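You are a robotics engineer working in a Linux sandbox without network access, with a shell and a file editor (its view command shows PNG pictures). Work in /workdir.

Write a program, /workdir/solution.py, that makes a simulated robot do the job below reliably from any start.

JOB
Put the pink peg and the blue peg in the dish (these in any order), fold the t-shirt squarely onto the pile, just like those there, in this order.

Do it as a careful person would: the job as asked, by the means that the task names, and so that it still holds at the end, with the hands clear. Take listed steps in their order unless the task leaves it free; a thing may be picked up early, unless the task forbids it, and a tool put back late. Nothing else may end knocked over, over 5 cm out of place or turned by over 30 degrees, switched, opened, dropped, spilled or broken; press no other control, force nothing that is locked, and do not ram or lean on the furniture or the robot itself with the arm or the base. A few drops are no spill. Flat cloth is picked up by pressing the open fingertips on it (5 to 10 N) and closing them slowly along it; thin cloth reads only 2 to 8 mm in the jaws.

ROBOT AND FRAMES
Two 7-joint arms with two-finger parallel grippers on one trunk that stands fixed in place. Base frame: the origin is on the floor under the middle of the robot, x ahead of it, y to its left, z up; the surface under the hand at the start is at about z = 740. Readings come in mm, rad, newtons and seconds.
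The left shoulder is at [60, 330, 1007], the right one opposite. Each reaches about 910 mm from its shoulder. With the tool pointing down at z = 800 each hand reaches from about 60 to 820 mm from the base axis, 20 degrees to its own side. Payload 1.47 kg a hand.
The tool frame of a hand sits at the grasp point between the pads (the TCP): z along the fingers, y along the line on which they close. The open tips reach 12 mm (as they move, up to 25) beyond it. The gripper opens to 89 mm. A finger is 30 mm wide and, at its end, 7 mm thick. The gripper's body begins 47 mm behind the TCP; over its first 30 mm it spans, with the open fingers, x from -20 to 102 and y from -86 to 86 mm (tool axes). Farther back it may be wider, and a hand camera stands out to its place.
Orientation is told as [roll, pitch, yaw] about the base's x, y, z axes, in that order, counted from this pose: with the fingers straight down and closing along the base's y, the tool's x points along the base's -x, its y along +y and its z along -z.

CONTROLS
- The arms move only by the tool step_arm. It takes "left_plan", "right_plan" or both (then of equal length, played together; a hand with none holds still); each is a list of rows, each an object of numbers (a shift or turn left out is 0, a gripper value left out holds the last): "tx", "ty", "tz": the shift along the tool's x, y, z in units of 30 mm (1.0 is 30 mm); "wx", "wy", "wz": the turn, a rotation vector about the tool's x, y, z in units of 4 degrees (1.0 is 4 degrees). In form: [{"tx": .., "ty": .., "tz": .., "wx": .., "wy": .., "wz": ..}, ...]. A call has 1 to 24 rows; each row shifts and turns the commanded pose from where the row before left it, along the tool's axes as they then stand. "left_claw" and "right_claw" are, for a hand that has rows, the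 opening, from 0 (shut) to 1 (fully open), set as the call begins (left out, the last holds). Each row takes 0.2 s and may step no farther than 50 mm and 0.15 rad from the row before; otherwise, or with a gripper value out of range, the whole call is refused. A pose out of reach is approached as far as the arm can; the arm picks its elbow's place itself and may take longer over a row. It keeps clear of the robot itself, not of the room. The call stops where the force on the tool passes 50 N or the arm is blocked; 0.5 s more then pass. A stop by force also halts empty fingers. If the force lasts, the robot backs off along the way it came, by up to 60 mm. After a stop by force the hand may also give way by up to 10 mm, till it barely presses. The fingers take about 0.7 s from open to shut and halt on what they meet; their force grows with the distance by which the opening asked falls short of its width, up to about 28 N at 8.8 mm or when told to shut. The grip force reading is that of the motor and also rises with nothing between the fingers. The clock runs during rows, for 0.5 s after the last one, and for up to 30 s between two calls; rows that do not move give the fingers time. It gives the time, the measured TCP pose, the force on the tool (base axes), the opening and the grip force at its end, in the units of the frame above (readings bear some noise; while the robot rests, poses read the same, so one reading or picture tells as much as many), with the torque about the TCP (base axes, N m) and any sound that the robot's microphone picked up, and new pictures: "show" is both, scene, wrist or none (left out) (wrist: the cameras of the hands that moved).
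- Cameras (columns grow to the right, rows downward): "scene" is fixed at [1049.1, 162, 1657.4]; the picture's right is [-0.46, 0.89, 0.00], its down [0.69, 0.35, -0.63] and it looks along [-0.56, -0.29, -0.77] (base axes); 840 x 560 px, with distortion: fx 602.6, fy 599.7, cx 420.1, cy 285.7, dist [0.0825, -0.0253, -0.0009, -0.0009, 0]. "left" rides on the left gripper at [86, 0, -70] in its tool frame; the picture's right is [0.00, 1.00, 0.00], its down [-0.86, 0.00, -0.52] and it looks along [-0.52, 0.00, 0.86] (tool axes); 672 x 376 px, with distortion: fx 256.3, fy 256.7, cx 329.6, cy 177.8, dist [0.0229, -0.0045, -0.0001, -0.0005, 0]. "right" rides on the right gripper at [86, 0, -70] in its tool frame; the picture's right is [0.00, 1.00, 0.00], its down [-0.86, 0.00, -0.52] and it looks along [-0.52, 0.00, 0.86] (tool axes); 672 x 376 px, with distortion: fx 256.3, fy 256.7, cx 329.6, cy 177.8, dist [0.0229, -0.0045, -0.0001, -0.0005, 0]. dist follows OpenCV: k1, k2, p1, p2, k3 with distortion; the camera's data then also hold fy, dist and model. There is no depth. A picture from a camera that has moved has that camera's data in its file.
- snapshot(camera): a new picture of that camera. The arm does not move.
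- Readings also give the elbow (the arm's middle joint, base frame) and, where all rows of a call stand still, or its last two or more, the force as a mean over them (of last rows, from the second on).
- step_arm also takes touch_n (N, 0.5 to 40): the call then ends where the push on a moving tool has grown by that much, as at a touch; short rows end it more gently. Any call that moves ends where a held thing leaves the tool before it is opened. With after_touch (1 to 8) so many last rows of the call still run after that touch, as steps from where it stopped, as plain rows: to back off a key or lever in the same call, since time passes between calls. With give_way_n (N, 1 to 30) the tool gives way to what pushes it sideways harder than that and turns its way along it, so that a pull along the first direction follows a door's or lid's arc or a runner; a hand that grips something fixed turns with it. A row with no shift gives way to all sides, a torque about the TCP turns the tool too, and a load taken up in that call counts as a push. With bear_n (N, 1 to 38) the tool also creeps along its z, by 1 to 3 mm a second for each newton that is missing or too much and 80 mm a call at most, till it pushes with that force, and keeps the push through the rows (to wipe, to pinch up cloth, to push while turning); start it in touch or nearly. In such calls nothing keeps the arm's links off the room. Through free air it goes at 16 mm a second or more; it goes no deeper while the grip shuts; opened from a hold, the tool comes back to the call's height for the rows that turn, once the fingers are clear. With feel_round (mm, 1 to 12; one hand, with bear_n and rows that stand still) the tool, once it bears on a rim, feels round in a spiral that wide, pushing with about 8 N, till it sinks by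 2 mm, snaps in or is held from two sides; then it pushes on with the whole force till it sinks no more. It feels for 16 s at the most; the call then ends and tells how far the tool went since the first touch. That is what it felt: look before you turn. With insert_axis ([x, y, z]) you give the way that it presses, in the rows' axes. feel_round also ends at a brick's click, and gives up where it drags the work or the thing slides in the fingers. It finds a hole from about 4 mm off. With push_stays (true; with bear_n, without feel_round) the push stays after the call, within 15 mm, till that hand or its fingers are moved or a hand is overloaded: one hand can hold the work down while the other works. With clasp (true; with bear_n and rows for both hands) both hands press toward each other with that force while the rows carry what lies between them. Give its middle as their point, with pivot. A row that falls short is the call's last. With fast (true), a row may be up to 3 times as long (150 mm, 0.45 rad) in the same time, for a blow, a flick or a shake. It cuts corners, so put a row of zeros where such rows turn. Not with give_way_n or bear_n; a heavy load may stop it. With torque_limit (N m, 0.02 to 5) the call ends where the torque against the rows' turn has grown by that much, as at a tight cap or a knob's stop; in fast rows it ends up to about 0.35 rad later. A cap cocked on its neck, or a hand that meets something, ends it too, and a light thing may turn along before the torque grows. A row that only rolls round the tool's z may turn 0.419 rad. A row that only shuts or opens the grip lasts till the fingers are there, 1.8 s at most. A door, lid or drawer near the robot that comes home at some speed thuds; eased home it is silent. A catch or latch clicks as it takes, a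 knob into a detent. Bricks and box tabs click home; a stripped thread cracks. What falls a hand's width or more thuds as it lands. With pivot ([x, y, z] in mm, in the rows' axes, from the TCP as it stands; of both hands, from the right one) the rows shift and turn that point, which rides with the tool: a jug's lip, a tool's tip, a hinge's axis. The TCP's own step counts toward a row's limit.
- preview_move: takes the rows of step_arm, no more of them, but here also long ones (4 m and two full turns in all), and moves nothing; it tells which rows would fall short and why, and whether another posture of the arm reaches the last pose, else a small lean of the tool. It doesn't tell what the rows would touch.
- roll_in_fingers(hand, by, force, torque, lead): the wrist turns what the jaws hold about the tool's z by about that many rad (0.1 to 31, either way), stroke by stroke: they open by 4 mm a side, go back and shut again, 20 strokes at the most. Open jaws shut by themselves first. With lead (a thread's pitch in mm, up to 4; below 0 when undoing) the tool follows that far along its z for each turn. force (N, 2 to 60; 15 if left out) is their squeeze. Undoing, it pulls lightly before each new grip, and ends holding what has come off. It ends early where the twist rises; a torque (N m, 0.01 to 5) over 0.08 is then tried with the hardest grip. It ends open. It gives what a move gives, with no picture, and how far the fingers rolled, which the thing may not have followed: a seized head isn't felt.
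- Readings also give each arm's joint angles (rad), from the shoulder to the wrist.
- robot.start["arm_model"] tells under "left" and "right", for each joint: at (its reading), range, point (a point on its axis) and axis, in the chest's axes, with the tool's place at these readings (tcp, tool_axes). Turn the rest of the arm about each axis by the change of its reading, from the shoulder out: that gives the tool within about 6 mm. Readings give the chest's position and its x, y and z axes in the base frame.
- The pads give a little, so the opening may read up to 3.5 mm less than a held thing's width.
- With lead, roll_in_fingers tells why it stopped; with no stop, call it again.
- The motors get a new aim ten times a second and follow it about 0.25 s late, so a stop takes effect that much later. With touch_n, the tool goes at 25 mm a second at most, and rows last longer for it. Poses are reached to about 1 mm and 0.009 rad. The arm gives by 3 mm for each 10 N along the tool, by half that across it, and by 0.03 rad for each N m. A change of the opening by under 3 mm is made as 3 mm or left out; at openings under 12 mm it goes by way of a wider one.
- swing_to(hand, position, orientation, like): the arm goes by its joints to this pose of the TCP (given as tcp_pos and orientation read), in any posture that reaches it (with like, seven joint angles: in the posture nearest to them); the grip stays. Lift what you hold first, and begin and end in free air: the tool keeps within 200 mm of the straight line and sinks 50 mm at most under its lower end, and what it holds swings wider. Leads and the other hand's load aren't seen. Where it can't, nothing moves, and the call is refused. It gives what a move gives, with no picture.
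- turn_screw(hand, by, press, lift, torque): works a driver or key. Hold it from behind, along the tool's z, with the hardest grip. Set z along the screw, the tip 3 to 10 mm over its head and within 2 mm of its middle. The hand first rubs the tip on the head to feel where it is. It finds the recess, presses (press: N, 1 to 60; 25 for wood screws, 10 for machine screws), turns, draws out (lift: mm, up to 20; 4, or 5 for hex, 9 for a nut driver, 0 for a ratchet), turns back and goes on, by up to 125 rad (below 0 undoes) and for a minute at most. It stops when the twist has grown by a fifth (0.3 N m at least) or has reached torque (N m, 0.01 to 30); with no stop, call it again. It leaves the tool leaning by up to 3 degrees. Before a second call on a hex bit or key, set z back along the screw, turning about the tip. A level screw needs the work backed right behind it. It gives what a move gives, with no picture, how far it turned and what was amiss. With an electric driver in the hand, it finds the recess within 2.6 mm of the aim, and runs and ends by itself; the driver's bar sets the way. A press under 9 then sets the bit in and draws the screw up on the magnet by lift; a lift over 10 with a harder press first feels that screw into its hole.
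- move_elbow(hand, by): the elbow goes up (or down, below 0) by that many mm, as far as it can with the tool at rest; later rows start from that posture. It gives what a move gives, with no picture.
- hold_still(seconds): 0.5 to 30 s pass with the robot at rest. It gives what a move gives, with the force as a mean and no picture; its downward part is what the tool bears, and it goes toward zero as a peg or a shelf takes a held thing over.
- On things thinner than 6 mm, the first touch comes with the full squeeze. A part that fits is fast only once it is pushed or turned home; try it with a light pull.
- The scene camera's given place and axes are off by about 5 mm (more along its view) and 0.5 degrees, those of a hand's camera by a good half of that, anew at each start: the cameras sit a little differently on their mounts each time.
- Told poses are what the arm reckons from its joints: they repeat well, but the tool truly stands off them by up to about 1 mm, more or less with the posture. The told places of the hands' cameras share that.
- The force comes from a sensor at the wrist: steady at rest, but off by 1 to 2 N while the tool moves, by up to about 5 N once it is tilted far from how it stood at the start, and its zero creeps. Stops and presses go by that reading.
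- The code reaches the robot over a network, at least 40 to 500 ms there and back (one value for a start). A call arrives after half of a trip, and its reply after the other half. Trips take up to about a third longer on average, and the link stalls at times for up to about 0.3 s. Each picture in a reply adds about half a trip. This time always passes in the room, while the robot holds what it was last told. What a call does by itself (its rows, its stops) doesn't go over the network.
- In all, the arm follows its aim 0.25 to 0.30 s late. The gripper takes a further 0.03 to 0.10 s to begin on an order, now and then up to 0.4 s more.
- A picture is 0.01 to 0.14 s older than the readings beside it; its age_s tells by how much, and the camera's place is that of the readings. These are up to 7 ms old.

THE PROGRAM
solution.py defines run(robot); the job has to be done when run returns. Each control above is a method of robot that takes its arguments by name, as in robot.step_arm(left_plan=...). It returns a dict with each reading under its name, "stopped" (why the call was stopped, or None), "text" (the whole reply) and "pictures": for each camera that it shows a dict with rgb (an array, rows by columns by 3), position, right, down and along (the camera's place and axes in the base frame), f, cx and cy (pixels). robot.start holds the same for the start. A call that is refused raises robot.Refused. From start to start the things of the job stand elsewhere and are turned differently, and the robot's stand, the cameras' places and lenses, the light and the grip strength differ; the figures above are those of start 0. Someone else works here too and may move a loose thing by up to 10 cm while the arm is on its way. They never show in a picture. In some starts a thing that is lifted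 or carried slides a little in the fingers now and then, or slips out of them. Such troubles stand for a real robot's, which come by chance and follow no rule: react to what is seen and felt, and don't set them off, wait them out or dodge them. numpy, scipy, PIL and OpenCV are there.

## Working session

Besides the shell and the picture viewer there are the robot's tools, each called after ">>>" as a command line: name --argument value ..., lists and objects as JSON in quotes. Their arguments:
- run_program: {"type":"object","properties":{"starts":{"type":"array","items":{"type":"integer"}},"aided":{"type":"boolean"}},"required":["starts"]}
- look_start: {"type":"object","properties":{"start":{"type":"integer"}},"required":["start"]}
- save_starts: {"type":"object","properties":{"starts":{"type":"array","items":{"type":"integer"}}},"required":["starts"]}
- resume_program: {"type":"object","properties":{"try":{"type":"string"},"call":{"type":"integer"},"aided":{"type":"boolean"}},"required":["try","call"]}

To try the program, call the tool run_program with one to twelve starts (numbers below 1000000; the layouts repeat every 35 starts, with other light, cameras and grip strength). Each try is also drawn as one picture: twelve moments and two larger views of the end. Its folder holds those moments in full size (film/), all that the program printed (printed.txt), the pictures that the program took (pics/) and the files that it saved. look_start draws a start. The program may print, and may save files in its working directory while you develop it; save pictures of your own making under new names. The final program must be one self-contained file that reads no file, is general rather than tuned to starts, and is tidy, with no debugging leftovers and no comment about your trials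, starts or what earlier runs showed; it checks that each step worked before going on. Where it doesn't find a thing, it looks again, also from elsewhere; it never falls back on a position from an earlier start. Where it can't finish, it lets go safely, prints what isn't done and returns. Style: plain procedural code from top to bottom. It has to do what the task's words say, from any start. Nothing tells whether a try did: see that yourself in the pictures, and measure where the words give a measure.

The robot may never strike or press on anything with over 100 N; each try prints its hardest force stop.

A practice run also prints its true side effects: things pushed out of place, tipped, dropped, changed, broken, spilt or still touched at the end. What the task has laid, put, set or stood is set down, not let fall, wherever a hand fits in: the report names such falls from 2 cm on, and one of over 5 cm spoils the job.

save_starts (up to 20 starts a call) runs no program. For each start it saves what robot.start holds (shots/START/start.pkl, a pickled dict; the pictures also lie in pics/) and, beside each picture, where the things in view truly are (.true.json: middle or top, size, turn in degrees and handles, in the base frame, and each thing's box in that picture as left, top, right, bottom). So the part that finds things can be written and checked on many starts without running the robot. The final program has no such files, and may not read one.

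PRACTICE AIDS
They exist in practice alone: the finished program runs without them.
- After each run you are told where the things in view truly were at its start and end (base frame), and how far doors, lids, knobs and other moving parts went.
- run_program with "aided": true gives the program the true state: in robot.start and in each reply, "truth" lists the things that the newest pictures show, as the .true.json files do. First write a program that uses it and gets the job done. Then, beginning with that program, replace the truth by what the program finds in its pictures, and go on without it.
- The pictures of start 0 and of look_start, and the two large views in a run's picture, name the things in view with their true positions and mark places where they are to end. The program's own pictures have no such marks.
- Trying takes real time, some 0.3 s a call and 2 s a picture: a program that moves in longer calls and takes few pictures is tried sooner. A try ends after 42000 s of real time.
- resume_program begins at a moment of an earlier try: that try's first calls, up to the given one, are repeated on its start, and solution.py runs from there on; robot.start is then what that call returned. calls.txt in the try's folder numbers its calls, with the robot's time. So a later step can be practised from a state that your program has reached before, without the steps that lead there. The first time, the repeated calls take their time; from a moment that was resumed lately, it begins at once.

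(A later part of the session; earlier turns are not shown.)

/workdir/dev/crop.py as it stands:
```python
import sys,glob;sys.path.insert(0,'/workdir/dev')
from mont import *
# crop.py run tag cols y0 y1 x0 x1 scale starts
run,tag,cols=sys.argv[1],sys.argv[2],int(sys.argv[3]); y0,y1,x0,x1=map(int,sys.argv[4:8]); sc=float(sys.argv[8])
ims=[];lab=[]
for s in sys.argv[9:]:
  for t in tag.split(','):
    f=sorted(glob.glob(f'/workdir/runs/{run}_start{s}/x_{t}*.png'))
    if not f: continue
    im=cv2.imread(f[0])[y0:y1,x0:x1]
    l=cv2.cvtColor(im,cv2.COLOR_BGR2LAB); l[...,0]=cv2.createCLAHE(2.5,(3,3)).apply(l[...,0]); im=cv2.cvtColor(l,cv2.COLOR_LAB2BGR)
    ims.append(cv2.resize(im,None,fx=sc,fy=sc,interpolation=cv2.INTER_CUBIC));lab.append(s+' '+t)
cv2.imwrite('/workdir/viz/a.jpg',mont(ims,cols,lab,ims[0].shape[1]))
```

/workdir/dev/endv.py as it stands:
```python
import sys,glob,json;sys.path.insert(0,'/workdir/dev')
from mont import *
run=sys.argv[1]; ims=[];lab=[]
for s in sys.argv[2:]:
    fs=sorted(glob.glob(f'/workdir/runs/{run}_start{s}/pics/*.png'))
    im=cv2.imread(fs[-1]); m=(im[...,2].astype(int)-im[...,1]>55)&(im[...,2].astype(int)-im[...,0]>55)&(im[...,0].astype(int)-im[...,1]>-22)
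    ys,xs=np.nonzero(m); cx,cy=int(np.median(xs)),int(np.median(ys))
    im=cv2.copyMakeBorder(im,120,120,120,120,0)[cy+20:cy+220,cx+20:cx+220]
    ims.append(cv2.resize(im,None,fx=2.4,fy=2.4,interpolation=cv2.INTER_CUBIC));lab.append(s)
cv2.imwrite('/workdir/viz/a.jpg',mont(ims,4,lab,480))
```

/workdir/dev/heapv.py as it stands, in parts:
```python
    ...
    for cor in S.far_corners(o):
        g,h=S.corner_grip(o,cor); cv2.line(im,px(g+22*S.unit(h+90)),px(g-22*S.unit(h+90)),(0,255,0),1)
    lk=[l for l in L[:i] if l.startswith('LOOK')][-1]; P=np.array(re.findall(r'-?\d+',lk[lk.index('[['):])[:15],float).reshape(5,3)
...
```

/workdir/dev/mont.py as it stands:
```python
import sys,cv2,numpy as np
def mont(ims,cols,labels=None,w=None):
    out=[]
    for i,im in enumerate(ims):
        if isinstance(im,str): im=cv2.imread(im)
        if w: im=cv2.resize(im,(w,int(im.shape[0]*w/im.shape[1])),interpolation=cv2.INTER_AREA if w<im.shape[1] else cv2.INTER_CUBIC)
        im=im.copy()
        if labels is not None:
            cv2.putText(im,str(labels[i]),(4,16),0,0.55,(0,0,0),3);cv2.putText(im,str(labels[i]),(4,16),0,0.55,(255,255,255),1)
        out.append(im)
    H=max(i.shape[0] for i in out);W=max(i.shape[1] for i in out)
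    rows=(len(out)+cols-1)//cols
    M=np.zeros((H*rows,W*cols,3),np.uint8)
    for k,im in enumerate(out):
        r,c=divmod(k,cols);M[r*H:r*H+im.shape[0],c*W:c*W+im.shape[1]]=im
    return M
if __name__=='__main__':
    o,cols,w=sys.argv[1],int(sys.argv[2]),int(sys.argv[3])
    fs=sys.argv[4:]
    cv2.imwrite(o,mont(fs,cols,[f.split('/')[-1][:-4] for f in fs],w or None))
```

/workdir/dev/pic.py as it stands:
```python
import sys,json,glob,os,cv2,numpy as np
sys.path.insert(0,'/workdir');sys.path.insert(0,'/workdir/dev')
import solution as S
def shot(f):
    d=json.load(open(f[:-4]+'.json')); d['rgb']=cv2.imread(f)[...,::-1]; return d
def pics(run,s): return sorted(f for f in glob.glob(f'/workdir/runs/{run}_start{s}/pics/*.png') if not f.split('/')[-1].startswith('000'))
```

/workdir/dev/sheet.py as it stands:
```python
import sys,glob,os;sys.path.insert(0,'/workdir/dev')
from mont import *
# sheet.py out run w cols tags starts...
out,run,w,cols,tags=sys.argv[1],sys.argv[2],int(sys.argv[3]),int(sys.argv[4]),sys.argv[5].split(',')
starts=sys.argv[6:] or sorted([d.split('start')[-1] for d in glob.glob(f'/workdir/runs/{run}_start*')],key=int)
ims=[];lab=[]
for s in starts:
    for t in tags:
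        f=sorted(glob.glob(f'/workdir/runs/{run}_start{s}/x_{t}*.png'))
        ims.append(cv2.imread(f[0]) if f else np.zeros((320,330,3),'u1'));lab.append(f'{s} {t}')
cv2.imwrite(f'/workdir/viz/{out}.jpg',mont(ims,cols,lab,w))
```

>>> run_program --starts '[0,18,9,5,19,29,8,31,26,30,32,3]' --aided true

```text
start 0: the program ran to its end; ended at 349 s after 178 calls; force stops 0; side effects: none; picture: runs/012_start0/film.png
truly, at the start (base frame, mm): pink peg middle [292.0, 283.0, 754.0], turned -133.0 degrees; line dish top [521.0, 309.0, 744.0], turned -58.0 degrees; blue peg middle [343.0, 235.0, 754.0], turned -133.0 degrees; red t-shirt middle [714.0, -459.0, 772.0], its own corners (two of the hem, then the upper outer ends) [[643.0, -495.0, 741.0], [706.0, -459.0, 741.0], [799.0, -530.0, 741.0], [633.0, -411.0, 741.0]], the middle of its top edge [800.0, -446.0, 745.0], 21% lying open; dish middle [521.0, 309.0, 760.0], turned -58.0 degrees; wooden mat middle [318.0, 259.0, 743.0], turned -133.0 degrees; folded yellow t-shirt middle [353.0, -369.0, 771.0], turned -82.0 degrees; folded blue t-shirt middle [364.0, -359.0, 750.0], turned -85.0 degrees
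truly, at the end (base frame, mm): pink peg middle [508.0, 298.0, 752.0], turned 122.0 degrees; line dish top [520.0, 308.0, 744.0], turned -58.0 degrees; blue peg middle [532.0, 314.0, 752.0], turned 124.0 degrees; red t-shirt middle [345.0, -369.0, 798.0], its own corners (two of the hem, then the upper outer ends) [[395.0, -328.0, 786.0], [418.0, -379.0, 791.0], [372.0, -337.0, 817.0], [369.0, -405.0, 807.0]], the middle of its top edge [467.0, -343.0, 784.0], 27% lying open; folded yellow t-shirt middle [353.0, -369.0, 771.0], turned -82.0 degrees; folded blue t-shirt middle [364.0, -359.0, 750.0], turned -85.0 degrees

start 18: the program ran to its end; ended at 340 s after 179 calls; force stops 0; side effects: none; picture: runs/012_start18/film.png
truly, at the start (base frame, mm): pink peg middle [382.0, 270.0, 754.0], turned 8.0 degrees; line dish top [566.0, 234.0, 744.0], turned -117.0 degrees; blue peg middle [372.0, 339.0, 754.0], turned 8.0 degrees; red t-shirt middle [725.0, -401.0, 772.0], its own corners (two of the hem, then the upper outer ends) [[646.0, -408.0, 741.0], [718.0, -398.0, 741.0], [777.0, -499.0, 741.0], [668.0, -326.0, 741.0]], the middle of its top edge [809.0, -422.0, 745.0], 20% lying open; folded yellow t-shirt middle [402.0, -398.0, 771.0], turned -76.0 degrees; folded blue t-shirt middle [412.0, -386.0, 750.0], turned -79.0 degrees; wooden mat middle [377.0, 304.0, 743.0], turned 8.0 degrees; dish middle [566.0, 234.0, 760.0], turned -117.0 degrees
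truly, at the end (base frame, mm): pink peg middle [544.0, 247.0, 752.0], turned 63.0 degrees; line dish top [563.0, 236.0, 744.0], turned -117.0 degrees; blue peg middle [571.0, 234.0, 752.0], turned 63.0 degrees; red t-shirt middle [385.0, -401.0, 797.0], its own corners (two of the hem, then the upper outer ends) [[470.0, -341.0, 784.0], [486.0, -418.0, 788.0], [388.0, -404.0, 794.0], [386.0, -439.0, 799.0]], the middle of its top edge [503.0, -386.0, 783.0], 26% lying open; folded yellow t-shirt middle [402.0, -398.0, 771.0], turned -76.0 degrees; folded blue t-shirt middle [412.0, -386.0, 750.0], turned -79.0 degrees

start 9: the program ran to its end; ended at 316 s after 179 calls; force stops 0; side effects: none; picture: runs/012_start9/film.png
truly, at the start (base frame, mm): pink peg middle [340.0, 196.0, 754.0], turned 135.0 degrees; line dish top [536.0, 128.0, 744.0], turned -94.0 degrees; blue peg middle [291.0, 146.0, 754.0], turned 135.0 degrees; red t-shirt middle [628.0, -569.0, 772.0], its own corners (two of the hem, then the upper outer ends) [[549.0, -576.0, 741.0], [621.0, -566.0, 741.0], [679.0, -667.0, 741.0], [572.0, -494.0, 741.0]], the middle of its top edge [712.0, -590.0, 745.0], 21% lying open; dish middle [536.0, 128.0, 760.0], turned -94.0 degrees; wooden mat middle [316.0, 171.0, 743.0], turned 135.0 degrees; folded yellow t-shirt middle [386.0, -486.0, 771.0], turned -95.0 degrees; folded blue t-shirt middle [395.0, -488.0, 750.0], turned -98.0 degrees
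truly, at the end (base frame, mm): pink peg middle [519.0, 127.0, 752.0], turned 87.0 degrees; line dish top [535.0, 128.0, 744.0], turned -94.0 degrees; blue peg middle [546.0, 124.0, 752.0], turned 89.0 degrees; red t-shirt middle [379.0, -488.0, 799.0], its own corners (two of the hem, then the upper outer ends) [[451.0, -460.0, 789.0], [453.0, -518.0, 787.0], [379.0, -497.0, 808.0], [371.0, -488.0, 786.0]], the middle of its top edge [502.0, -509.0, 780.0], 27% lying open; folded yellow t-shirt middle [386.0, -486.0, 771.0], turned -95.0 degrees; folded blue t-shirt middle [395.0, -488.0, 750.0], turned -98.0 degrees

start 5: the program ran to its end; ended at 364 s after 193 calls; force stops 0; side effects: none; picture: runs/012_start5/film.png
truly, at the start (base frame, mm): pink peg middle [375.0, 213.0, 754.0], turned 64.0 degrees; line dish top [553.0, 301.0, 744.0], turned -69.0 degrees; blue peg middle [312.0, 243.0, 754.0], turned 64.0 degrees; red t-shirt middle [731.0, -473.0, 772.0], its own corners (two of the hem, then the upper outer ends) [[652.0, -478.0, 741.0], [724.0, -469.0, 741.0], [781.0, -571.0, 741.0], [675.0, -396.0, 741.0]], the middle of its top edge [815.0, -495.0, 745.0], 20% lying open; wooden mat middle [344.0, 228.0, 743.0], turned 64.0 degrees; dish middle [553.0, 301.0, 760.0], turned -69.0 degrees; folded yellow t-shirt middle [403.0, -331.0, 771.0], turned -87.0 degrees; folded blue t-shirt middle [415.0, -326.0, 750.0], turned -89.0 degrees
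truly, at the end (base frame, mm): pink peg middle [543.0, 296.0, 752.0], turned -69.0 degrees; line dish top [556.0, 302.0, 744.0], turned -69.0 degrees; blue peg middle [572.0, 309.0, 752.0], turned -70.0 degrees; red t-shirt middle [388.0, -340.0, 796.0], its own corners (two of the hem, then the upper outer ends) [[472.0, -302.0, 795.0], [487.0, -364.0, 790.0], [394.0, -359.0, 795.0], [376.0, -386.0, 794.0]], the middle of its top edge [508.0, -355.0, 783.0], 25% lying open; folded yellow t-shirt middle [403.0, -331.0, 771.0], turned -87.0 degrees; folded blue t-shirt middle [415.0, -326.0, 750.0], turned -89.0 degrees

start 19: the program ran to its end; ended at 367 s after 192 calls; force stops 0; side effects: none; picture: runs/012_start19/film.png
truly, at the start (base frame, mm): pink peg middle [332.0, 116.0, 754.0], turned -17.0 degrees; line dish top [557.0, 101.0, 744.0], turned -79.0 degrees; blue peg middle [353.0, 183.0, 754.0], turned -17.0 degrees; red t-shirt middle [711.0, -599.0, 772.0], its own corners (two of the hem, then the upper outer ends) [[634.0, -584.0, 741.0], [706.0, -594.0, 741.0], [735.0, -707.0, 741.0], [677.0, -511.0, 741.0]], the middle of its top edge [787.0, -642.0, 745.0], 21% lying open; wooden mat middle [343.0, 149.0, 743.0], turned -17.0 degrees; dish middle [557.0, 101.0, 760.0], turned -79.0 degrees; folded yellow t-shirt middle [411.0, -578.0, 771.0], turned -71.0 degrees; folded blue t-shirt middle [420.0, -568.0, 750.0], turned -74.0 degrees
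truly, at the end (base frame, mm): pink peg middle [542.0, 96.0, 752.0], turned -79.0 degrees; line dish top [557.0, 101.0, 744.0], turned -79.0 degrees; blue peg middle [571.0, 102.0, 752.0], turned -79.0 degrees; red t-shirt middle [386.0, -550.0, 793.0], its own corners (two of the hem, then the upper outer ends) [[440.0, -457.0, 771.0], [475.0, -542.0, 789.0], [384.0, -490.0, 798.0], [407.0, -598.0, 797.0]], the middle of its top edge [509.0, -525.0, 783.0], 27% lying open; folded yellow t-shirt middle [411.0, -578.0, 771.0], turned -71.0 degrees; folded blue t-shirt middle [420.0, -568.0, 750.0], turned -74.0 degrees

start 29: the program ran to its end; ended at 334 s after 180 calls; force stops 0; side effects: none; picture: runs/012_start29/film.png
truly, at the start (base frame, mm): pink peg middle [355.0, 514.0, 754.0], turned -20.0 degrees; line dish top [608.0, 588.0, 744.0], turned -93.0 degrees; blue peg middle [380.0, 580.0, 754.0], turned -20.0 degrees; red t-shirt middle [727.0, -136.0, 772.0], its own corners (two of the hem, then the upper outer ends) [[656.0, -172.0, 741.0], [719.0, -135.0, 741.0], [812.0, -207.0, 741.0], [646.0, -87.0, 741.0]], the middle of its top edge [813.0, -124.0, 745.0], 21% lying open; folded yellow t-shirt middle [431.0, 8.0, 771.0], turned -60.0 degrees; folded blue t-shirt middle [437.0, 12.0, 750.0], turned -63.0 degrees; wooden mat middle [367.0, 547.0, 743.0], turned -20.0 degrees
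truly, at the end (base frame, mm): pink peg middle [593.0, 587.0, 752.0], turned 88.0 degrees; line dish top [608.0, 588.0, 744.0], turned -93.0 degrees; blue peg middle [622.0, 587.0, 752.0], turned 87.0 degrees; red t-shirt middle [435.0, 0.0, 795.0], its own corners (two of the hem, then the upper outer ends) [[471.0, 118.0, 795.0], [538.0, -35.0, 786.0], [470.0, 15.0, 790.0], [456.0, -15.0, 791.0]], the middle of its top edge [535.0, 65.0, 783.0], 31% lying open; wooden mat middle [368.0, 547.0, 743.0], turned -20.0 degrees; dish middle [608.0, 588.0, 760.0], turned -93.0 degrees

start 8: the program ran to its end; ended at 322 s after 183 calls; force stops 0; side effects: none; picture: runs/012_start8/film.png
truly, at the start (base frame, mm): pink peg middle [322.0, 750.0, 754.0], turned -61.0 degrees; line dish top [526.0, 791.0, 744.0], turned -88.0 degrees; blue peg middle [383.0, 784.0, 754.0], turned -61.0 degrees; red t-shirt middle [693.0, -12.0, 772.0], its own corners (two of the hem, then the upper outer ends) [[615.0, -27.0, 741.0], [686.0, -10.0, 741.0], [755.0, -104.0, 741.0], [628.0, 57.0, 741.0]], the middle of its top edge [779.0, -24.0, 745.0], 21% lying open; folded yellow t-shirt middle [388.0, 10.0, 771.0], turned -74.0 degrees; folded blue t-shirt middle [397.0, 22.0, 750.0], turned -77.0 degrees
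truly, at the end (base frame, mm): pink peg middle [505.0, 793.0, 752.0], turned -87.0 degrees; line dish top [523.0, 790.0, 744.0], turned -87.0 degrees; blue peg middle [534.0, 793.0, 752.0], turned -88.0 degrees; red t-shirt middle [393.0, 2.0, 797.0], its own corners (two of the hem, then the upper outer ends) [[459.0, 56.0, 790.0], [487.0, -23.0, 784.0], [448.0, -29.0, 798.0], [394.0, -7.0, 796.0]], the middle of its top edge [509.0, 23.0, 775.0], 27% lying open; wooden mat middle [353.0, 768.0, 743.0], turned -61.0 degrees; dish middle [523.0, 790.0, 760.0], turned -87.0 degrees

start 31: the program ran to its end; ended at 386 s after 183 calls; force stops 0; side effects: none; picture: runs/012_start31/film.png
truly, at the start (base frame, mm): pink peg middle [295.0, 736.0, 754.0], turned -85.0 degrees; line dish top [521.0, 771.0, 744.0], turned -91.0 degrees; blue peg middle [365.0, 743.0, 754.0], turned -85.0 degrees; red t-shirt middle [666.0, 8.0, 772.0], its own corners (two of the hem, then the upper outer ends) [[590.0, 30.0, 741.0], [661.0, 13.0, 741.0], [679.0, -102.0, 741.0], [641.0, 99.0, 741.0]], the middle of its top edge [737.0, -42.0, 745.0], 21% lying open; folded yellow t-shirt middle [378.0, 53.0, 771.0], turned -114.0 degrees; folded blue t-shirt middle [387.0, 58.0, 750.0], turned -117.0 degrees; wooden mat middle [330.0, 740.0, 743.0], turned -85.0 degrees
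truly, at the end (base frame, mm): pink peg middle [497.0, 774.0, 752.0], turned -90.0 degrees; line dish top [517.0, 771.0, 744.0], turned -91.0 degrees; blue peg middle [526.0, 774.0, 752.0], turned -90.0 degrees; red t-shirt middle [359.0, 64.0, 795.0], its own corners (two of the hem, then the upper outer ends) [[485.0, 104.0, 789.0], [446.0, 0.0, 789.0], [384.0, 52.0, 787.0], [337.0, 33.0, 802.0]], the middle of its top edge [462.0, 20.0, 785.0], 27% lying open; wooden mat middle [330.0, 740.0, 743.0], turned -85.0 degrees; dish middle [517.0, 771.0, 760.0], turned -91.0 degrees

start 26: the program ran to its end; ended at 322 s after 186 calls; force stops 0; side effects: none; picture: runs/012_start26/film.png
truly, at the start (base frame, mm): pink peg middle [376.0, 519.0, 754.0], turned 36.0 degrees; line dish top [547.0, 572.0, 744.0], turned -76.0 degrees; blue peg middle [335.0, 576.0, 754.0], turned 36.0 degrees; red t-shirt middle [640.0, -160.0, 772.0], its own corners (two of the hem, then the upper outer ends) [[564.0, -182.0, 741.0], [633.0, -158.0, 741.0], [710.0, -245.0, 741.0], [570.0, -97.0, 741.0]], the middle of its top edge [727.0, -164.0, 745.0], 21% lying open; folded yellow t-shirt middle [331.0, -109.0, 771.0], turned -82.0 degrees; folded blue t-shirt middle [342.0, -99.0, 750.0], turned -85.0 degrees; wooden mat middle [355.0, 547.0, 743.0], turned 36.0 degrees; dish middle [547.0, 572.0, 760.0], turned -76.0 degrees
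truly, at the end (base frame, mm): pink peg middle [525.0, 569.0, 752.0], turned 104.0 degrees; line dish top [544.0, 571.0, 744.0], turned -76.0 degrees; blue peg middle [555.0, 576.0, 752.0], turned 106.0 degrees; red t-shirt middle [315.0, -118.0, 798.0], its own corners (two of the hem, then the upper outer ends) [[401.0, -86.0, 788.0], [415.0, -147.0, 791.0], [322.0, -110.0, 798.0], [326.0, -172.0, 805.0]], the middle of its top edge [441.0, -109.0, 783.0], 24% lying open; wooden mat middle [356.0, 548.0, 743.0], turned 36.0 degrees; dish middle [544.0, 571.0, 760.0], turned -76.0 degrees

start 30: the program ran to its end; ended at 365 s after 189 calls; force stops 1, the hardest at 50 N; side effects: none; picture: runs/012_start30/film.png
truly, at the start (base frame, mm): pink peg middle [327.0, 242.0, 754.0], turned -61.0 degrees; line dish top [561.0, 275.0, 744.0], turned -113.0 degrees; blue peg middle [388.0, 276.0, 754.0], turned -61.0 degrees; red t-shirt middle [698.0, -401.0, 772.0], its own corners (two of the hem, then the upper outer ends) [[627.0, -436.0, 741.0], [691.0, -401.0, 741.0], [782.0, -473.0, 741.0], [618.0, -351.0, 741.0]], the middle of its top edge [784.0, -390.0, 745.0], 21% lying open; folded yellow t-shirt middle [433.0, -355.0, 771.0], turned -116.0 degrees; folded blue t-shirt middle [442.0, -351.0, 750.0], turned -119.0 degrees; wooden mat middle [357.0, 259.0, 743.0], turned -61.0 degrees; dish middle [561.0, 275.0, 760.0], turned -113.0 degrees
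truly, at the end (base frame, mm): pink peg middle [541.0, 252.0, 752.0], turned 67.0 degrees; line dish top [562.0, 265.0, 744.0], turned -112.0 degrees; blue peg middle [568.0, 240.0, 752.0], turned 68.0 degrees; red t-shirt middle [400.0, -371.0, 790.0], its own corners (two of the hem, then the upper outer ends) [[512.0, -306.0, 783.0], [458.0, -423.0, 794.0], [384.0, -417.0, 796.0], [456.0, -261.0, 765.0]], the middle of its top edge [500.0, -458.0, 783.0], 33% lying open; folded yellow t-shirt middle [433.0, -355.0, 771.0], turned -116.0 degrees; folded blue t-shirt middle [442.0, -351.0, 750.0], turned -119.0 degrees

start 32: the program ran to its end; ended at 364 s after 179 calls; force stops 0; side effects: none; picture: runs/012_start32/film.png
truly, at the start (base frame, mm): pink peg middle [347.0, 149.0, 754.0], turned -83.0 degrees; line dish top [561.0, 186.0, 744.0], turned -79.0 degrees; blue peg middle [416.0, 158.0, 754.0], turned -83.0 degrees; red t-shirt middle [755.0, -572.0, 772.0], its own corners (two of the hem, then the upper outer ends) [[676.0, -569.0, 741.0], [749.0, -567.0, 741.0], [795.0, -675.0, 741.0], [708.0, -490.0, 741.0]], the middle of its top edge [836.0, -602.0, 745.0], 21% lying open; wooden mat middle [381.0, 154.0, 743.0], turned -83.0 degrees; folded yellow t-shirt middle [435.0, -405.0, 771.0], turned -92.0 degrees; folded blue t-shirt middle [445.0, -404.0, 750.0], turned -95.0 degrees; dish middle [561.0, 186.0, 760.0], turned -79.0 degrees
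truly, at the end (base frame, mm): pink peg middle [544.0, 183.0, 752.0], turned -79.0 degrees; line dish top [560.0, 186.0, 744.0], turned -79.0 degrees; blue peg middle [573.0, 188.0, 752.0], turned -81.0 degrees; red t-shirt middle [416.0, -403.0, 797.0], its own corners (two of the hem, then the upper outer ends) [[493.0, -362.0, 790.0], [506.0, -474.0, 785.0], [399.0, -424.0, 802.0], [421.0, -396.0, 794.0]], the middle of its top edge [537.0, -422.0, 783.0], 28% lying open; folded yellow t-shirt middle [435.0, -405.0, 771.0], turned -92.0 degrees; folded blue t-shirt middle [445.0, -404.0, 750.0], turned -95.0 degrees

start 3: the program ran to its end; ended at 351 s after 189 calls; force stops 0; side effects: none; picture: runs/012_start3/film.png
truly, at the start (base frame, mm): pink peg middle [293.0, 204.0, 754.0], turned -101.0 degrees; line dish top [533.0, 175.0, 744.0], turned -61.0 degrees; blue peg middle [361.0, 191.0, 754.0], turned -101.0 degrees; red t-shirt middle [682.0, -564.0, 772.0], its own corners (two of the hem, then the upper outer ends) [[611.0, -598.0, 741.0], [675.0, -563.0, 741.0], [766.0, -637.0, 741.0], [603.0, -514.0, 741.0]], the middle of its top edge [769.0, -553.0, 745.0], 20% lying open; dish middle [533.0, 175.0, 760.0], turned -61.0 degrees; wooden mat middle [327.0, 198.0, 743.0], turned -101.0 degrees; folded yellow t-shirt middle [384.0, -492.0, 771.0], turned -95.0 degrees; folded blue t-shirt middle [394.0, -494.0, 750.0], turned -98.0 degrees
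truly, at the end (base frame, mm): pink peg middle [519.0, 165.0, 752.0], turned -61.0 degrees; line dish top [532.0, 175.0, 744.0], turned -61.0 degrees; blue peg middle [544.0, 180.0, 752.0], turned -61.0 degrees; red t-shirt middle [363.0, -491.0, 798.0], its own corners (two of the hem, then the upper outer ends) [[437.0, -491.0, 792.0], [453.0, -515.0, 786.0], [366.0, -499.0, 798.0], [339.0, -482.0, 808.0]], the middle of its top edge [477.0, -494.0, 783.0], 25% lying open; folded yellow t-shirt middle [384.0, -492.0, 771.0], turned -95.0 degrees; folded blue t-shirt middle [394.0, -494.0, 750.0], turned -98.0 degrees
```

```bash
cd /workdir; rm -f viz/a.jpg; python dev/sheet.py a 012 200 8 drag,F,flat,sider3,sidel2,sidel3,fold,pile 0 19 26 18 29 30 9 8 32 5 31 3; for s in 0 19 26 18 29 30 9 8 32 5 31 3; do echo $s $(grep HALF runs/012_start$s/log.txt) $(grep -E "^LOOK" runs/012_start$s/log.txt | awk '{print $2":"$NF-740}') $(grep -cE "SHORT|REFUSED" runs/012_start$s/log.txt); done
```

```text
0 HALF 229 heap:111 drag:85 F:39 flat:25 sider2:26 sider3:33 sidel2:34 sidel3:47 fold:44 pile:90 0
19 HALF 250 heap:111 drag:71 F:28 flat:34 sider2:34 sider3:34 sidel2:32 sidel3:36 fold:42 pile:75 0
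26 HALF 250 heap:111 drag:82 F:31 flat:26 sider2:27 sider3:45 sidel2:44 sidel3:38 fold:47 pile:82 0
18 HALF 250 heap:111 drag:77 F:32 flat:32 sider2:34 sider3:36 sidel2:36 sidel3:34 fold:41 pile:81 0
29 HALF 250 heap:111 drag:85 F:31 flat:34 sider2:35 sider3:37 sidel2:37 sidel3:44 fold:41 pile:82 0
30 HALF 229 heap:111 drag:83 F:43 flat:37 sider2:37 sider3:42 sidel2:42 sidel3:42 sidel3:42 fold:54 pile:76 1
9 HALF 250 heap:111 drag:72 F:30 flat:34 sider2:34 sider3:33 sidel2:33 sidel3:48 fold:42 pile:88 0
8 HALF 243 heap:111 drag:84 F:35 flat:31 sider2:30 sider3:43 sidel2:43 sidel3:46 fold:44 pile:80 0
32 HALF 250 heap:111 drag:71 F:28 flat:34 sider2:34 sider3:47 sidel2:47 sidel3:53 fold:47 pile:82 1
5 HALF 257 heap:111 drag:77 F:30 flat:33 sider2:33 sider3:42 sidel2:42 sidel3:42 sidel3:40 fold:41 pile:79 0
31 HALF 250 heap:111 drag:67 F:37 flat:24 sider2:28 sider3:43 sidel2:43 sidel3:49 fold:46 pile:79 0
3 HALF 229 heap:111 drag:66 F:34 flat:36 sider2:36 sider3:34 sidel2:35 sidel3:44 fold:45 pile:86 0
```

View /workdir/viz/a.jpg

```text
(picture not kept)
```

```bash
cd /workdir && python dev/endv.py 012 0 19 26 18 29 9 8 32 5 31 3 30 && cp viz/a.jpg viz/b.jpg && python dev/crop.py 012 F,flat,sider3,sidel3 4 110 320 10 290 1.55 0 19 26 18; python - <<'E'
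import cv2
b=cv2.imread('/workdir/viz/b.jpg'); cv2.imwrite('/workdir/viz/b.jpg',cv2.resize(b,None,fx=0.75,fy=0.75,interpolation=cv2.INTER_AREA))
E
for s in 0 19 26 18 29 9 8 32 5 31 3; do echo "== $s"; grep -E '^(PACKET|END)' runs/012_start$s/log.txt | cut -c1-170; grep -E "^SIDE 1 sleeve" runs/012_start$s/log.txt | tail -1 | cut -c20-; done
```

```text
== 0
PACKET [501.4, 15.0] -0.0 206.0 [142.0, 154.0, 176.0, 184.0, 188.0] 0 PILE [352.6, -370.6] 9.9 [353.0, -369.0, 771.0] -82.0
END [-107.3, -95.5] [134.0, 95.6] [-95, -94, -94, -92, -91, -90, -89, -82] [95, 92, 93, 91, 92, 92, 91, 85] 830.0 [353.0, -369.0, 771.0] -82.0
-63.5 218.0 [501.2, 8.4] -1.5 [23, 76, 88, 91, 87, 78, 72] [64, 75, 89, 90, 86, 77, 75] 787.0
== 19
PACKET [499.3, -155.9] 11.1 211.3 [145.5, 158.9, 169.4, 177.7, 183.9] 35 PILE [409.8, -579.1] 20.0 [411.0, -578.0, 771.0] -71.0
END [-111.2, -56.6] [120.7, 122.9] [-52, -53, -54, -56, -55, -55, -53, -52] [118, 113, 116, 117, 117, 116, 115, 110] 815.0 [411.0, -578.0, 771.0] -71.0
-62.4 200.7 [501.8, -169.3] 10.8 [70, 79, 84, 89, 83, 76, 73] [46, 65, 79, 82, 81, 78, 75] 776.0
== 26
PACKET [504.6, 220.4] -24.8 208.0 [127.1, 144.0, 156.6, 158.5, 161.1] 0 PILE [329.7, -107.6] 9.3 [331.0, -109.0, 771.0] -82.0
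END [-112.9, -87.1] [123.7, 81.5] [-86, -86, -86, -84, -85, -86, -86, -82] [81, 80, 79, 80, 78, 79, 78, 77] 822.0 [331.0, -109.0, 771.0] -82.0
-57.4 215.5 [497.3, 204.7] -24.9 [75, 86, 95, 93, 90, 85, 81] [44, 58, 62, 61, 55, 53, 48] 778.0
== 18
PACKET [486.1, -32.9] -0.8 213.2 [144.1, 148.1, 158.0, 164.1, 170.1] 0 PILE [398.2, -396.4] 15.1 [402.0, -398.0, 771.0] -76.0
END [-113.8, -85.6] [115.5, 87.5] [-81, -79, -81, -81, -83, -85, -83, -82] [86, 84, 82, 81, 86, 86, 86, 86] 821.0 [402.0, -398.0, 771.0] -76.0
-53.8 199.2 [486.1, -34.1] -2.3 [59, 69, 73, 76, 76, 74, 71] [71, 78, 84, 88, 85, 81, 72] 774.0
== 29
PACKET [498.1, 330.0] -23.4 219.8 [150.7, 158.6, 171.0, 182.8, 195.4] 0 PILE [435.0, 5.2] 30.8 [431.0, 8.0, 771.0] -60.0
END [-103.6, -117.7] [125.6, 98.9] [-104, -104, -105, -106, -110, -116, -115, -110] [93, 95, 94, 91, 92, 93, 94, 95] 822.0 [431.0, 8.0, 771.0] -60.0
-68.5 213.6 [498.9, 331.8] -23.6 [40, 74, 86, 92, 87, 83, 80] [69, 79, 84, 88, 88, 83, 74] 784.0
== 9
PACKET [489.4, -105.6] -8.8 212.8 [148.3, 160.4, 172.3, 178.8, 184.4] 0 PILE [386.1, -484.5] -4.8 [386.0, -486.0, 771.0] -95.0
END [-102.0, -95.5] [123.4, 87.9] [-90, -92, -93, -95, -94, -94, -92, -92] [84, 84, 85, 87, 84, 84, 84, 79] 828.0 [386.0, -486.0, 771.0] -95.0
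-63.1 174.8 [488.6, -111.4] -7.1 [69, 77, 84, 90, 87, 79, 72] [55, 67, 78, 83, 86, 80, 75] 788.0
== 8
PACKET [501.9, 321.1] -27.6 207.3 [145.9, 158.4, 168.2, 165.5, 166.4] 0 PILE [391.4, 8.9] 16.9 [388.0, 10.0, 771.0] -74.0
END [-98.7, -100.9] [127.2, 81.2] [-80, -83, -87, -89, -93, -96, -99, -100] [79, 80, 80, 79, 79, 80, 79, 78] 820.0 [388.0, 10.0, 771.0] -74.0
-65.7 182.8 [499.2, 315.4] -25.7 [72, 85, 83, 84, 84, 83, 79] [65, 73, 79, 76, 75, 72, 68] 786.0
== 32
PACKET [501.4, -52.2] -11.9 214.0 [182.4, 185.5, 187.9, 187.9, 182.8] 0 PILE [432.4, -398.4] -1.2 [435.0, -405.0, 771.0] -92.0
END [-109.1, -92.8] [112.9, 94.8] [-87, -87, -86, -88, -91, -91, -92, -92] [86, 89, 93, 93, 94, 94, 91, 85] 822.0 [435.0, -405.0, 771.0] -92.0
-53.9 181.5 [496.6, -68.1] -17.0 [77, 88, 89, 92, 91, 91, 84] [58, 65, 72, 77, 82, 79, 75] 793.0
== 5
PACKET [496.9, 3.4] -12.7 216.8 [162.9, 166.4, 175.1, 180.9, 182.4] 0 PILE [402.9, -328.2] 4.4 [403.0, -331.0, 771.0] -87.0
END [-115.4, -95.6] [121.0, 85.7] [-88, -89, -89, -92, -92, -93, -93, -94] [84, 81, 79, 78, 80, 81, 81, 80] 819.0 [403.0, -331.0, 771.0] -87.0
-69.3 200.0 [497.1, 4.5] -9.4 [73, 77, 74, 80, 84, 84, 82] [62, 73, 81, 85, 86, 82, 78] 780.0
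== 31
PACKET [483.1, 381.9] -28.9 217.6 [158.5, 169.2, 179.9, 187.1, 186.3] 0 PILE [376.2, 57.5] -21.8 [378.0, 53.0, 771.0] -114.0
END [-118.8, -89.5] [108.4, 108.4] [-89, -88, -88, -87, -88, -86, -85, -85] [97, 95, 102, 103, 103, 105, 107, 107] 819.0 [378.0, 53.0, 771.0] -114.0
-61.1 207.5 [482.5, 380.6] -25.9 [35, 84, 84, 86, 87, 93, 88] [53, 71, 80, 83, 81, 76, 71] 789.0
== 3
PACKET [490.3, -98.0] 0.0 208.0 [148.0, 164.0, 174.0, 176.0, 184.0] 0 PILE [380.7, -493.9] -3.7 [384.0, -492.0, 771.0] -95.0
END [-114.2, -92.4] [114.5, 88.0] [-89, -88, -87, -85, -86, -87, -83, -80] [84, 84, 81, 80, 82, 81, 78, 79] 826.0 [384.0, -492.0, 771.0] -95.0
-63.8 178.3 [490.2, -101.7] -0.5 [62, 84, 89, 89, 84, 76, 69] [65, 77, 80, 86, 85, 81, 78] 784.0
```

View /workdir/viz/a.jpg

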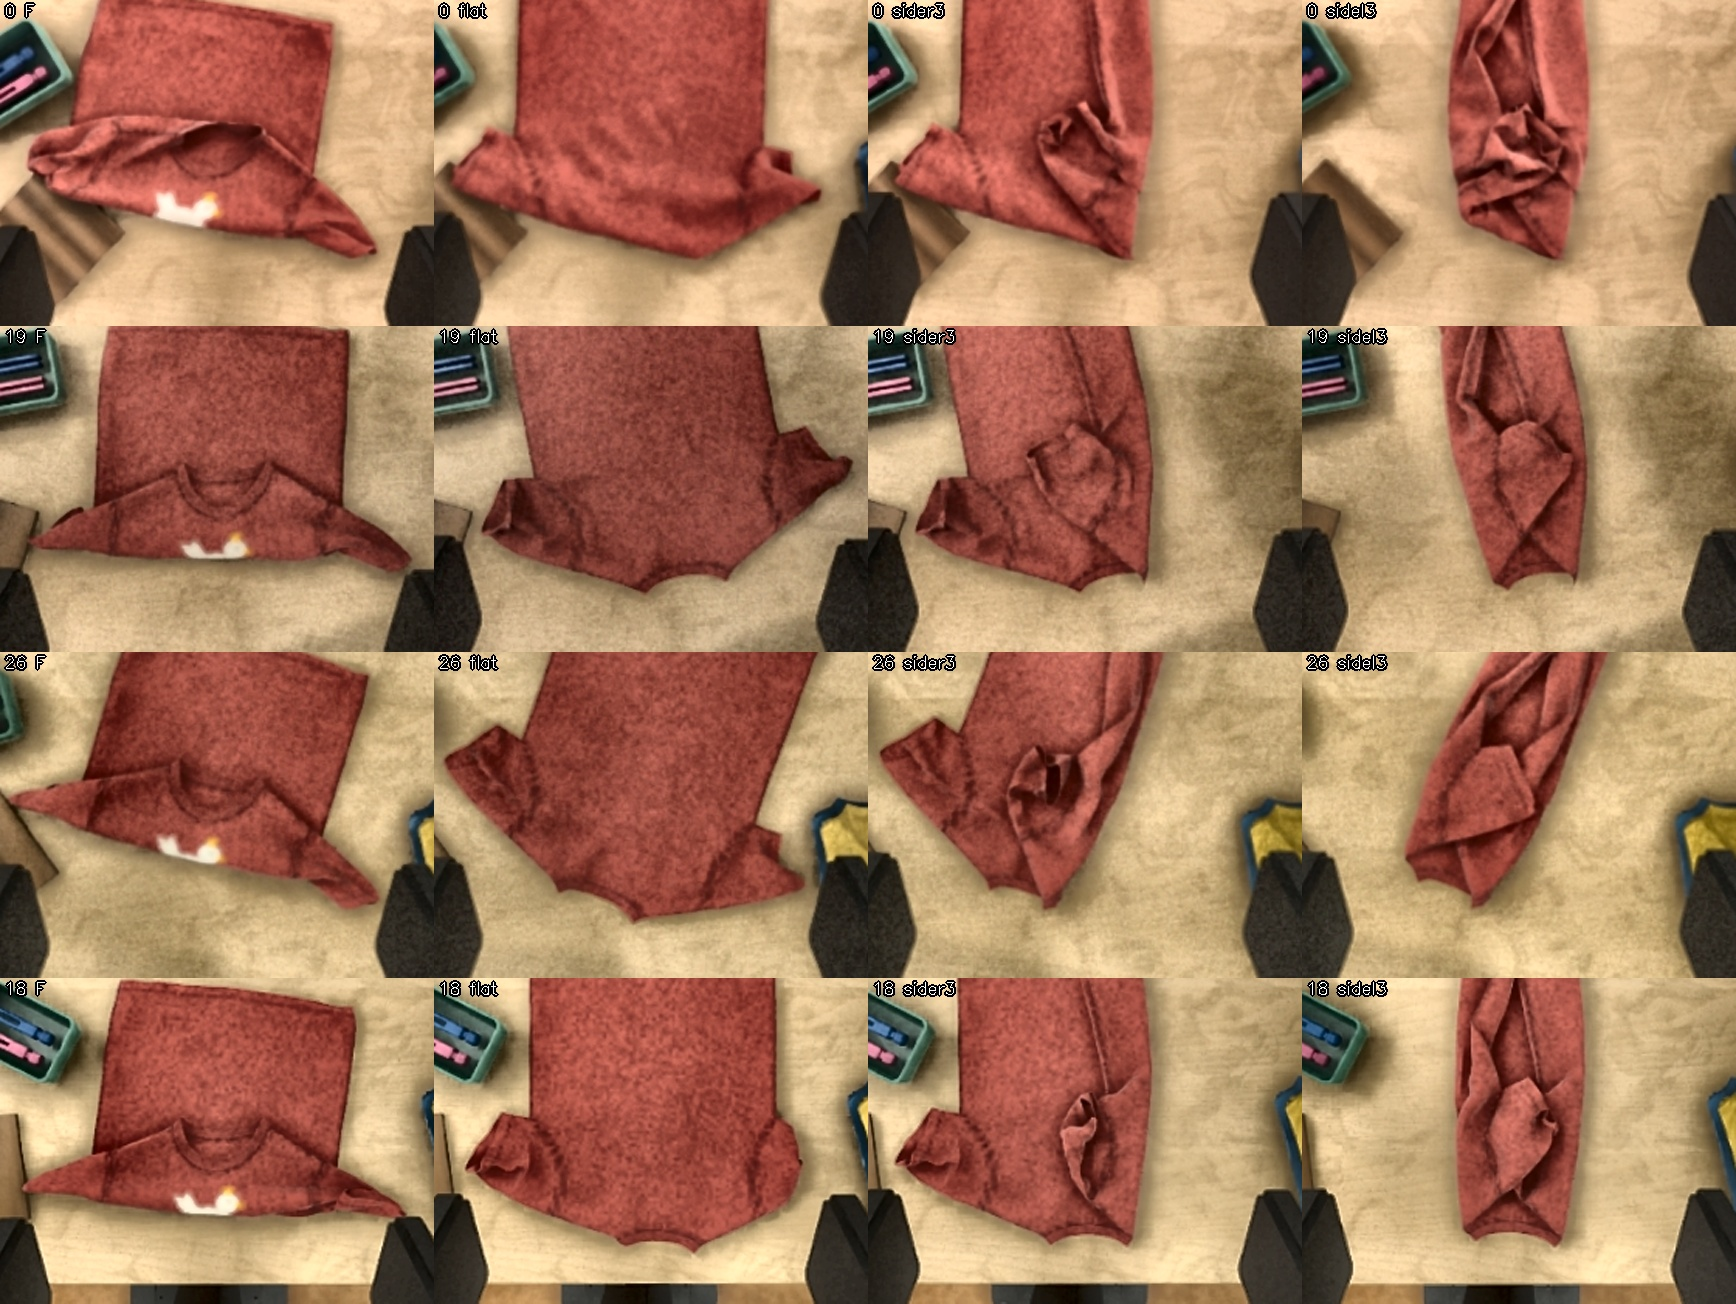

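View /workdir/viz/b.jpg

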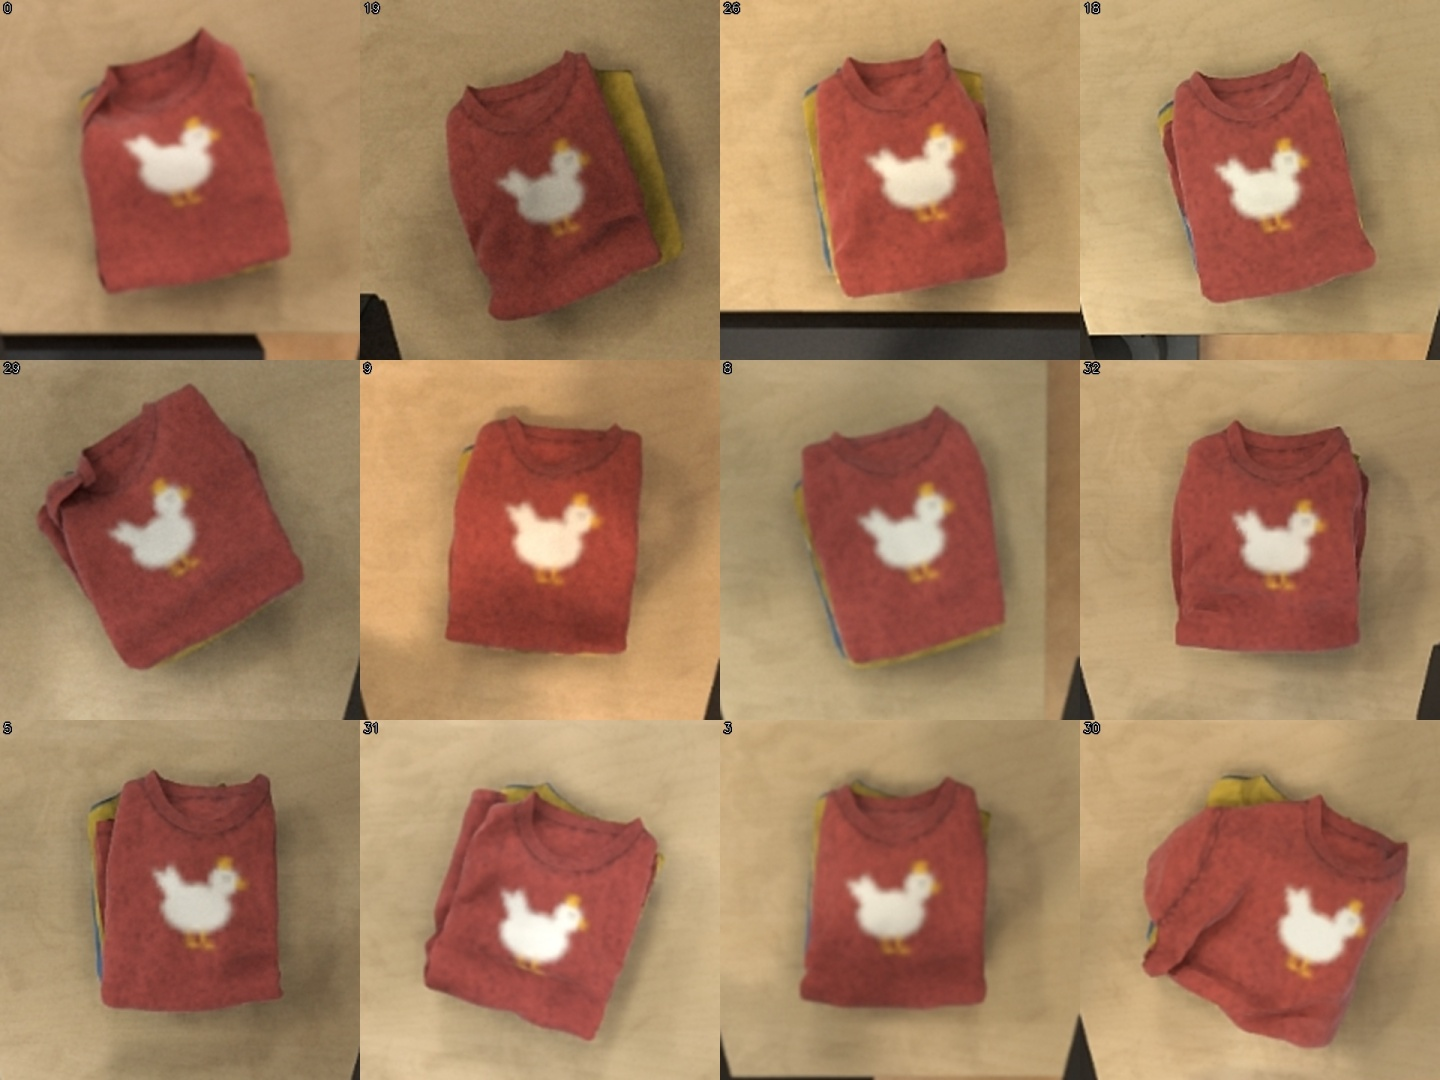

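```bash
cd /workdir && for s in 9 26 32 30; do echo "== $s"; grep -E "^SIDE 1" runs/011_start$s/log.txt | cut -c1-120; done; sed -i "s/if l.startswith('SLEEVES')\]\[0\]/if l.startswith(os.environ.get('AT','SLEEVES'))][0]+1/; s/g,h=S.corner_grip(o,cor)/g,h=S.corner_grip('right',o,cor,9)/; s/g+22/g+18/; s/g-22/g-18/" dev/heapv.py; rm viz/a.jpg; AT="LOOK heap" python dev/heapv.py 012 0 30 3 19 26 18 9 8; for s in 0 30 3 19 26 18 9 8; do grep -A9 "^LOOK heap" runs/012_start$s/log.txt | head -1 >/dev/null; sed -n '/^LOOK heap/,/^LOOK drag/p' runs/012_start$s/log.txt | grep -E "^#.*step" | sed -n '2p;4p;5p' | cut -c1-100 | awk '{$1="";$2="";$3="";$4="";printf "%s |",substr($0,1,68)}'; echo; done
```

```text
== 9
SIDE 1 root True -111.4 220.9 [493.3, -122.6] -5.6 [85, 109, 91, 85, 105, 131, 150] [77, 83, 81, 87, 111, 132, 142] 778.
SIDE 1 cuff True -112.2 108.9 [493.1, -124.3] -4.9 [89, 88, 87, 88, 95, 125, 143] [77, 84, 83, 88, 112, 133, 141] 782.0
SIDE 1 hem True -107.7 136.3 [493.2, -123.1] -3.6 [92, 89, 89, 89, 89, 90, 84] [74, 84, 84, 90, 113, 133, 139] 782.0
== 26
SIDE 1 root True -73.0 203.4 [494.4, 206.4] -20.8 [88, 100, 96, 94, 104, 127, 151] [70, 76, 73, 70, 85, 102, 121] 788.0
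SIDE 1 hem False -101.7 150.3 [494.4, 206.2] -19.0 [93, 105, 100, 96, 105, 124, 139] [64, 71, 71, 69, 86, 102, 121] 789.
SIDE 1 hem True -97.6 142.1 [494.4, 206.2] -19.0 [93, 105, 102, 99, 103, 105, 103] [64, 71, 71, 69, 86, 102, 121] 789.0
SIDE 1 cuff True -97.6 116.9 [494.0, 205.0] -19.0 [88, 93, 95, 98, 101, 104, 101] [66, 74, 72, 69, 86, 102, 122] 773.0
== 32
SIDE 1 root True -79.0 193.9 [494.7, -78.4] -15.4 [79, 83, 90, 87, 98, 123, 145] [67, 68, 68, 75, 88, 119, 122] 776.0
SIDE 1 hem False -76.6 144.8 [494.7, -78.4] -15.4 [77, 83, 96, 91, 106, 125, 137] [67, 68, 68, 75, 88, 119, 127] 776.0
SIDE 1 hem True -68.6 139.5 [494.7, -78.4] -15.4 [76, 83, 96, 94, 98, 99, 95] [67, 68, 68, 75, 88, 119, 122] 776.0
SIDE 1 cuff True -68.6 96.5 [494.7, -78.4] -15.4 [76, 83, 96, 94, 98, 99, 95] [67, 68, 68, 75, 88, 119, 122] 776.0
== 30
SIDE 1 root True -111.4 234.6 [493.2, -6.0] -14.7 [95, 105, 101, 91, 117, 139, 157] [29, 29, 32, 49, 91, 141, 56] 783.0
SIDE 1 cuff True -96.1 123.4 [492.1, -10.0] -13.3 [103, 102, 98, 90, 109, 135, 157] [25, 28, 28, 49, 92, 143, 50] 794.0
SIDE 1 hem True -135.9 157.6 [492.1, -10.0] -13.3 [103, 102, 98, 90, 92, 94, 92] [24, 28, 28, 51, 92, 139, 54] 793.0
    r [620, -406, 770, -178, 0, 0] F[0.0, 0.0, 1.4] w35.9 stopped in |    r [619, -406, 770, -178, 0, 0] F[-0.1, -0.4, 3.5] w2.5 |    r [569, -30, 773, -140, -1, 0] F[0.0, -0.5, 0.6] w2.5 |
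    r [606, -347, 769, -172, 0, 0] F[0.3, 0.0, 1.7] w36.0 stopped in |    r [606, -347, 768, -172, 0, 0] F[0.2, -0.8, 4.1] w2.4 |    r [571, -30, 772, -140, -1, 0] F[-0.2, -0.2, 0.5] w2.4 |
    r [590, -511, 771, -189, 0, 0] F[-0.2, -0.1, 1.4] w35.9 stopped  |    r [590, -511, 771, -189, 0, 0] F[-0.1, 0.5, 4.4] w2.7 |    r [569, -30, 773, -140, 0, 0] F[0.0, -0.3, 1.3] w2.3 |
    r [674, -494, 766, 110, 0, 0] F[0.2, 0.2, 1.2] w35.9 stopped in  |    r [673, -495, 766, 110, 0, 0] F[0.0, -0.1, 4.1] w3.2 |    r [570, -84, 772, 110, 0, 0] F[-0.1, -0.6, 0.6] w3.2 |
    l [558, -82, 766, 130, 0, 0] F[0.4, -0.3, 0.8] w36.0 stopped in  |    l [559, -82, 766, 130, 0, 0] F[-0.1, -0.1, 3.9] w3.2 |    l [569, 147, 772, 130, 0, 0] F[0.4, -0.2, 0.1] w3.2 |
    r [658, -311, 766, 125, 0, 0] F[-0.3, 0.2, 0.7] w36.4 stopped in |    r [658, -312, 765, 125, 0, 0] F[0.2, 0.0, 2.9] w4.0 |    r [569, -29, 772, 125, 0, 0] F[0.2, -0.3, 0.0] w4.0 |
    r [567, -482, 771, -187, 0, 0] F[0.1, 0.0, 1.7] w36.0 stopped in |    r [567, -482, 770, -187, 0, 0] F[-0.1, -0.8, 3.5] w2.9 |    r [570, -54, 770, -142, 0, 0] F[0.1, -0.1, 1.4] w2.9 |
    l [620, 66, 768, 126, 0, 0] F[0.1, -0.4, 1.5] w35.6 stopped in r |    l [620, 66, 768, 126, 0, 0] F[-0.4, 0.5, 3.8] w3.1 |    l [569, 297, 773, 126, 0, 0] F[-0.3, -0.6, 0.3] w3.1 |
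```

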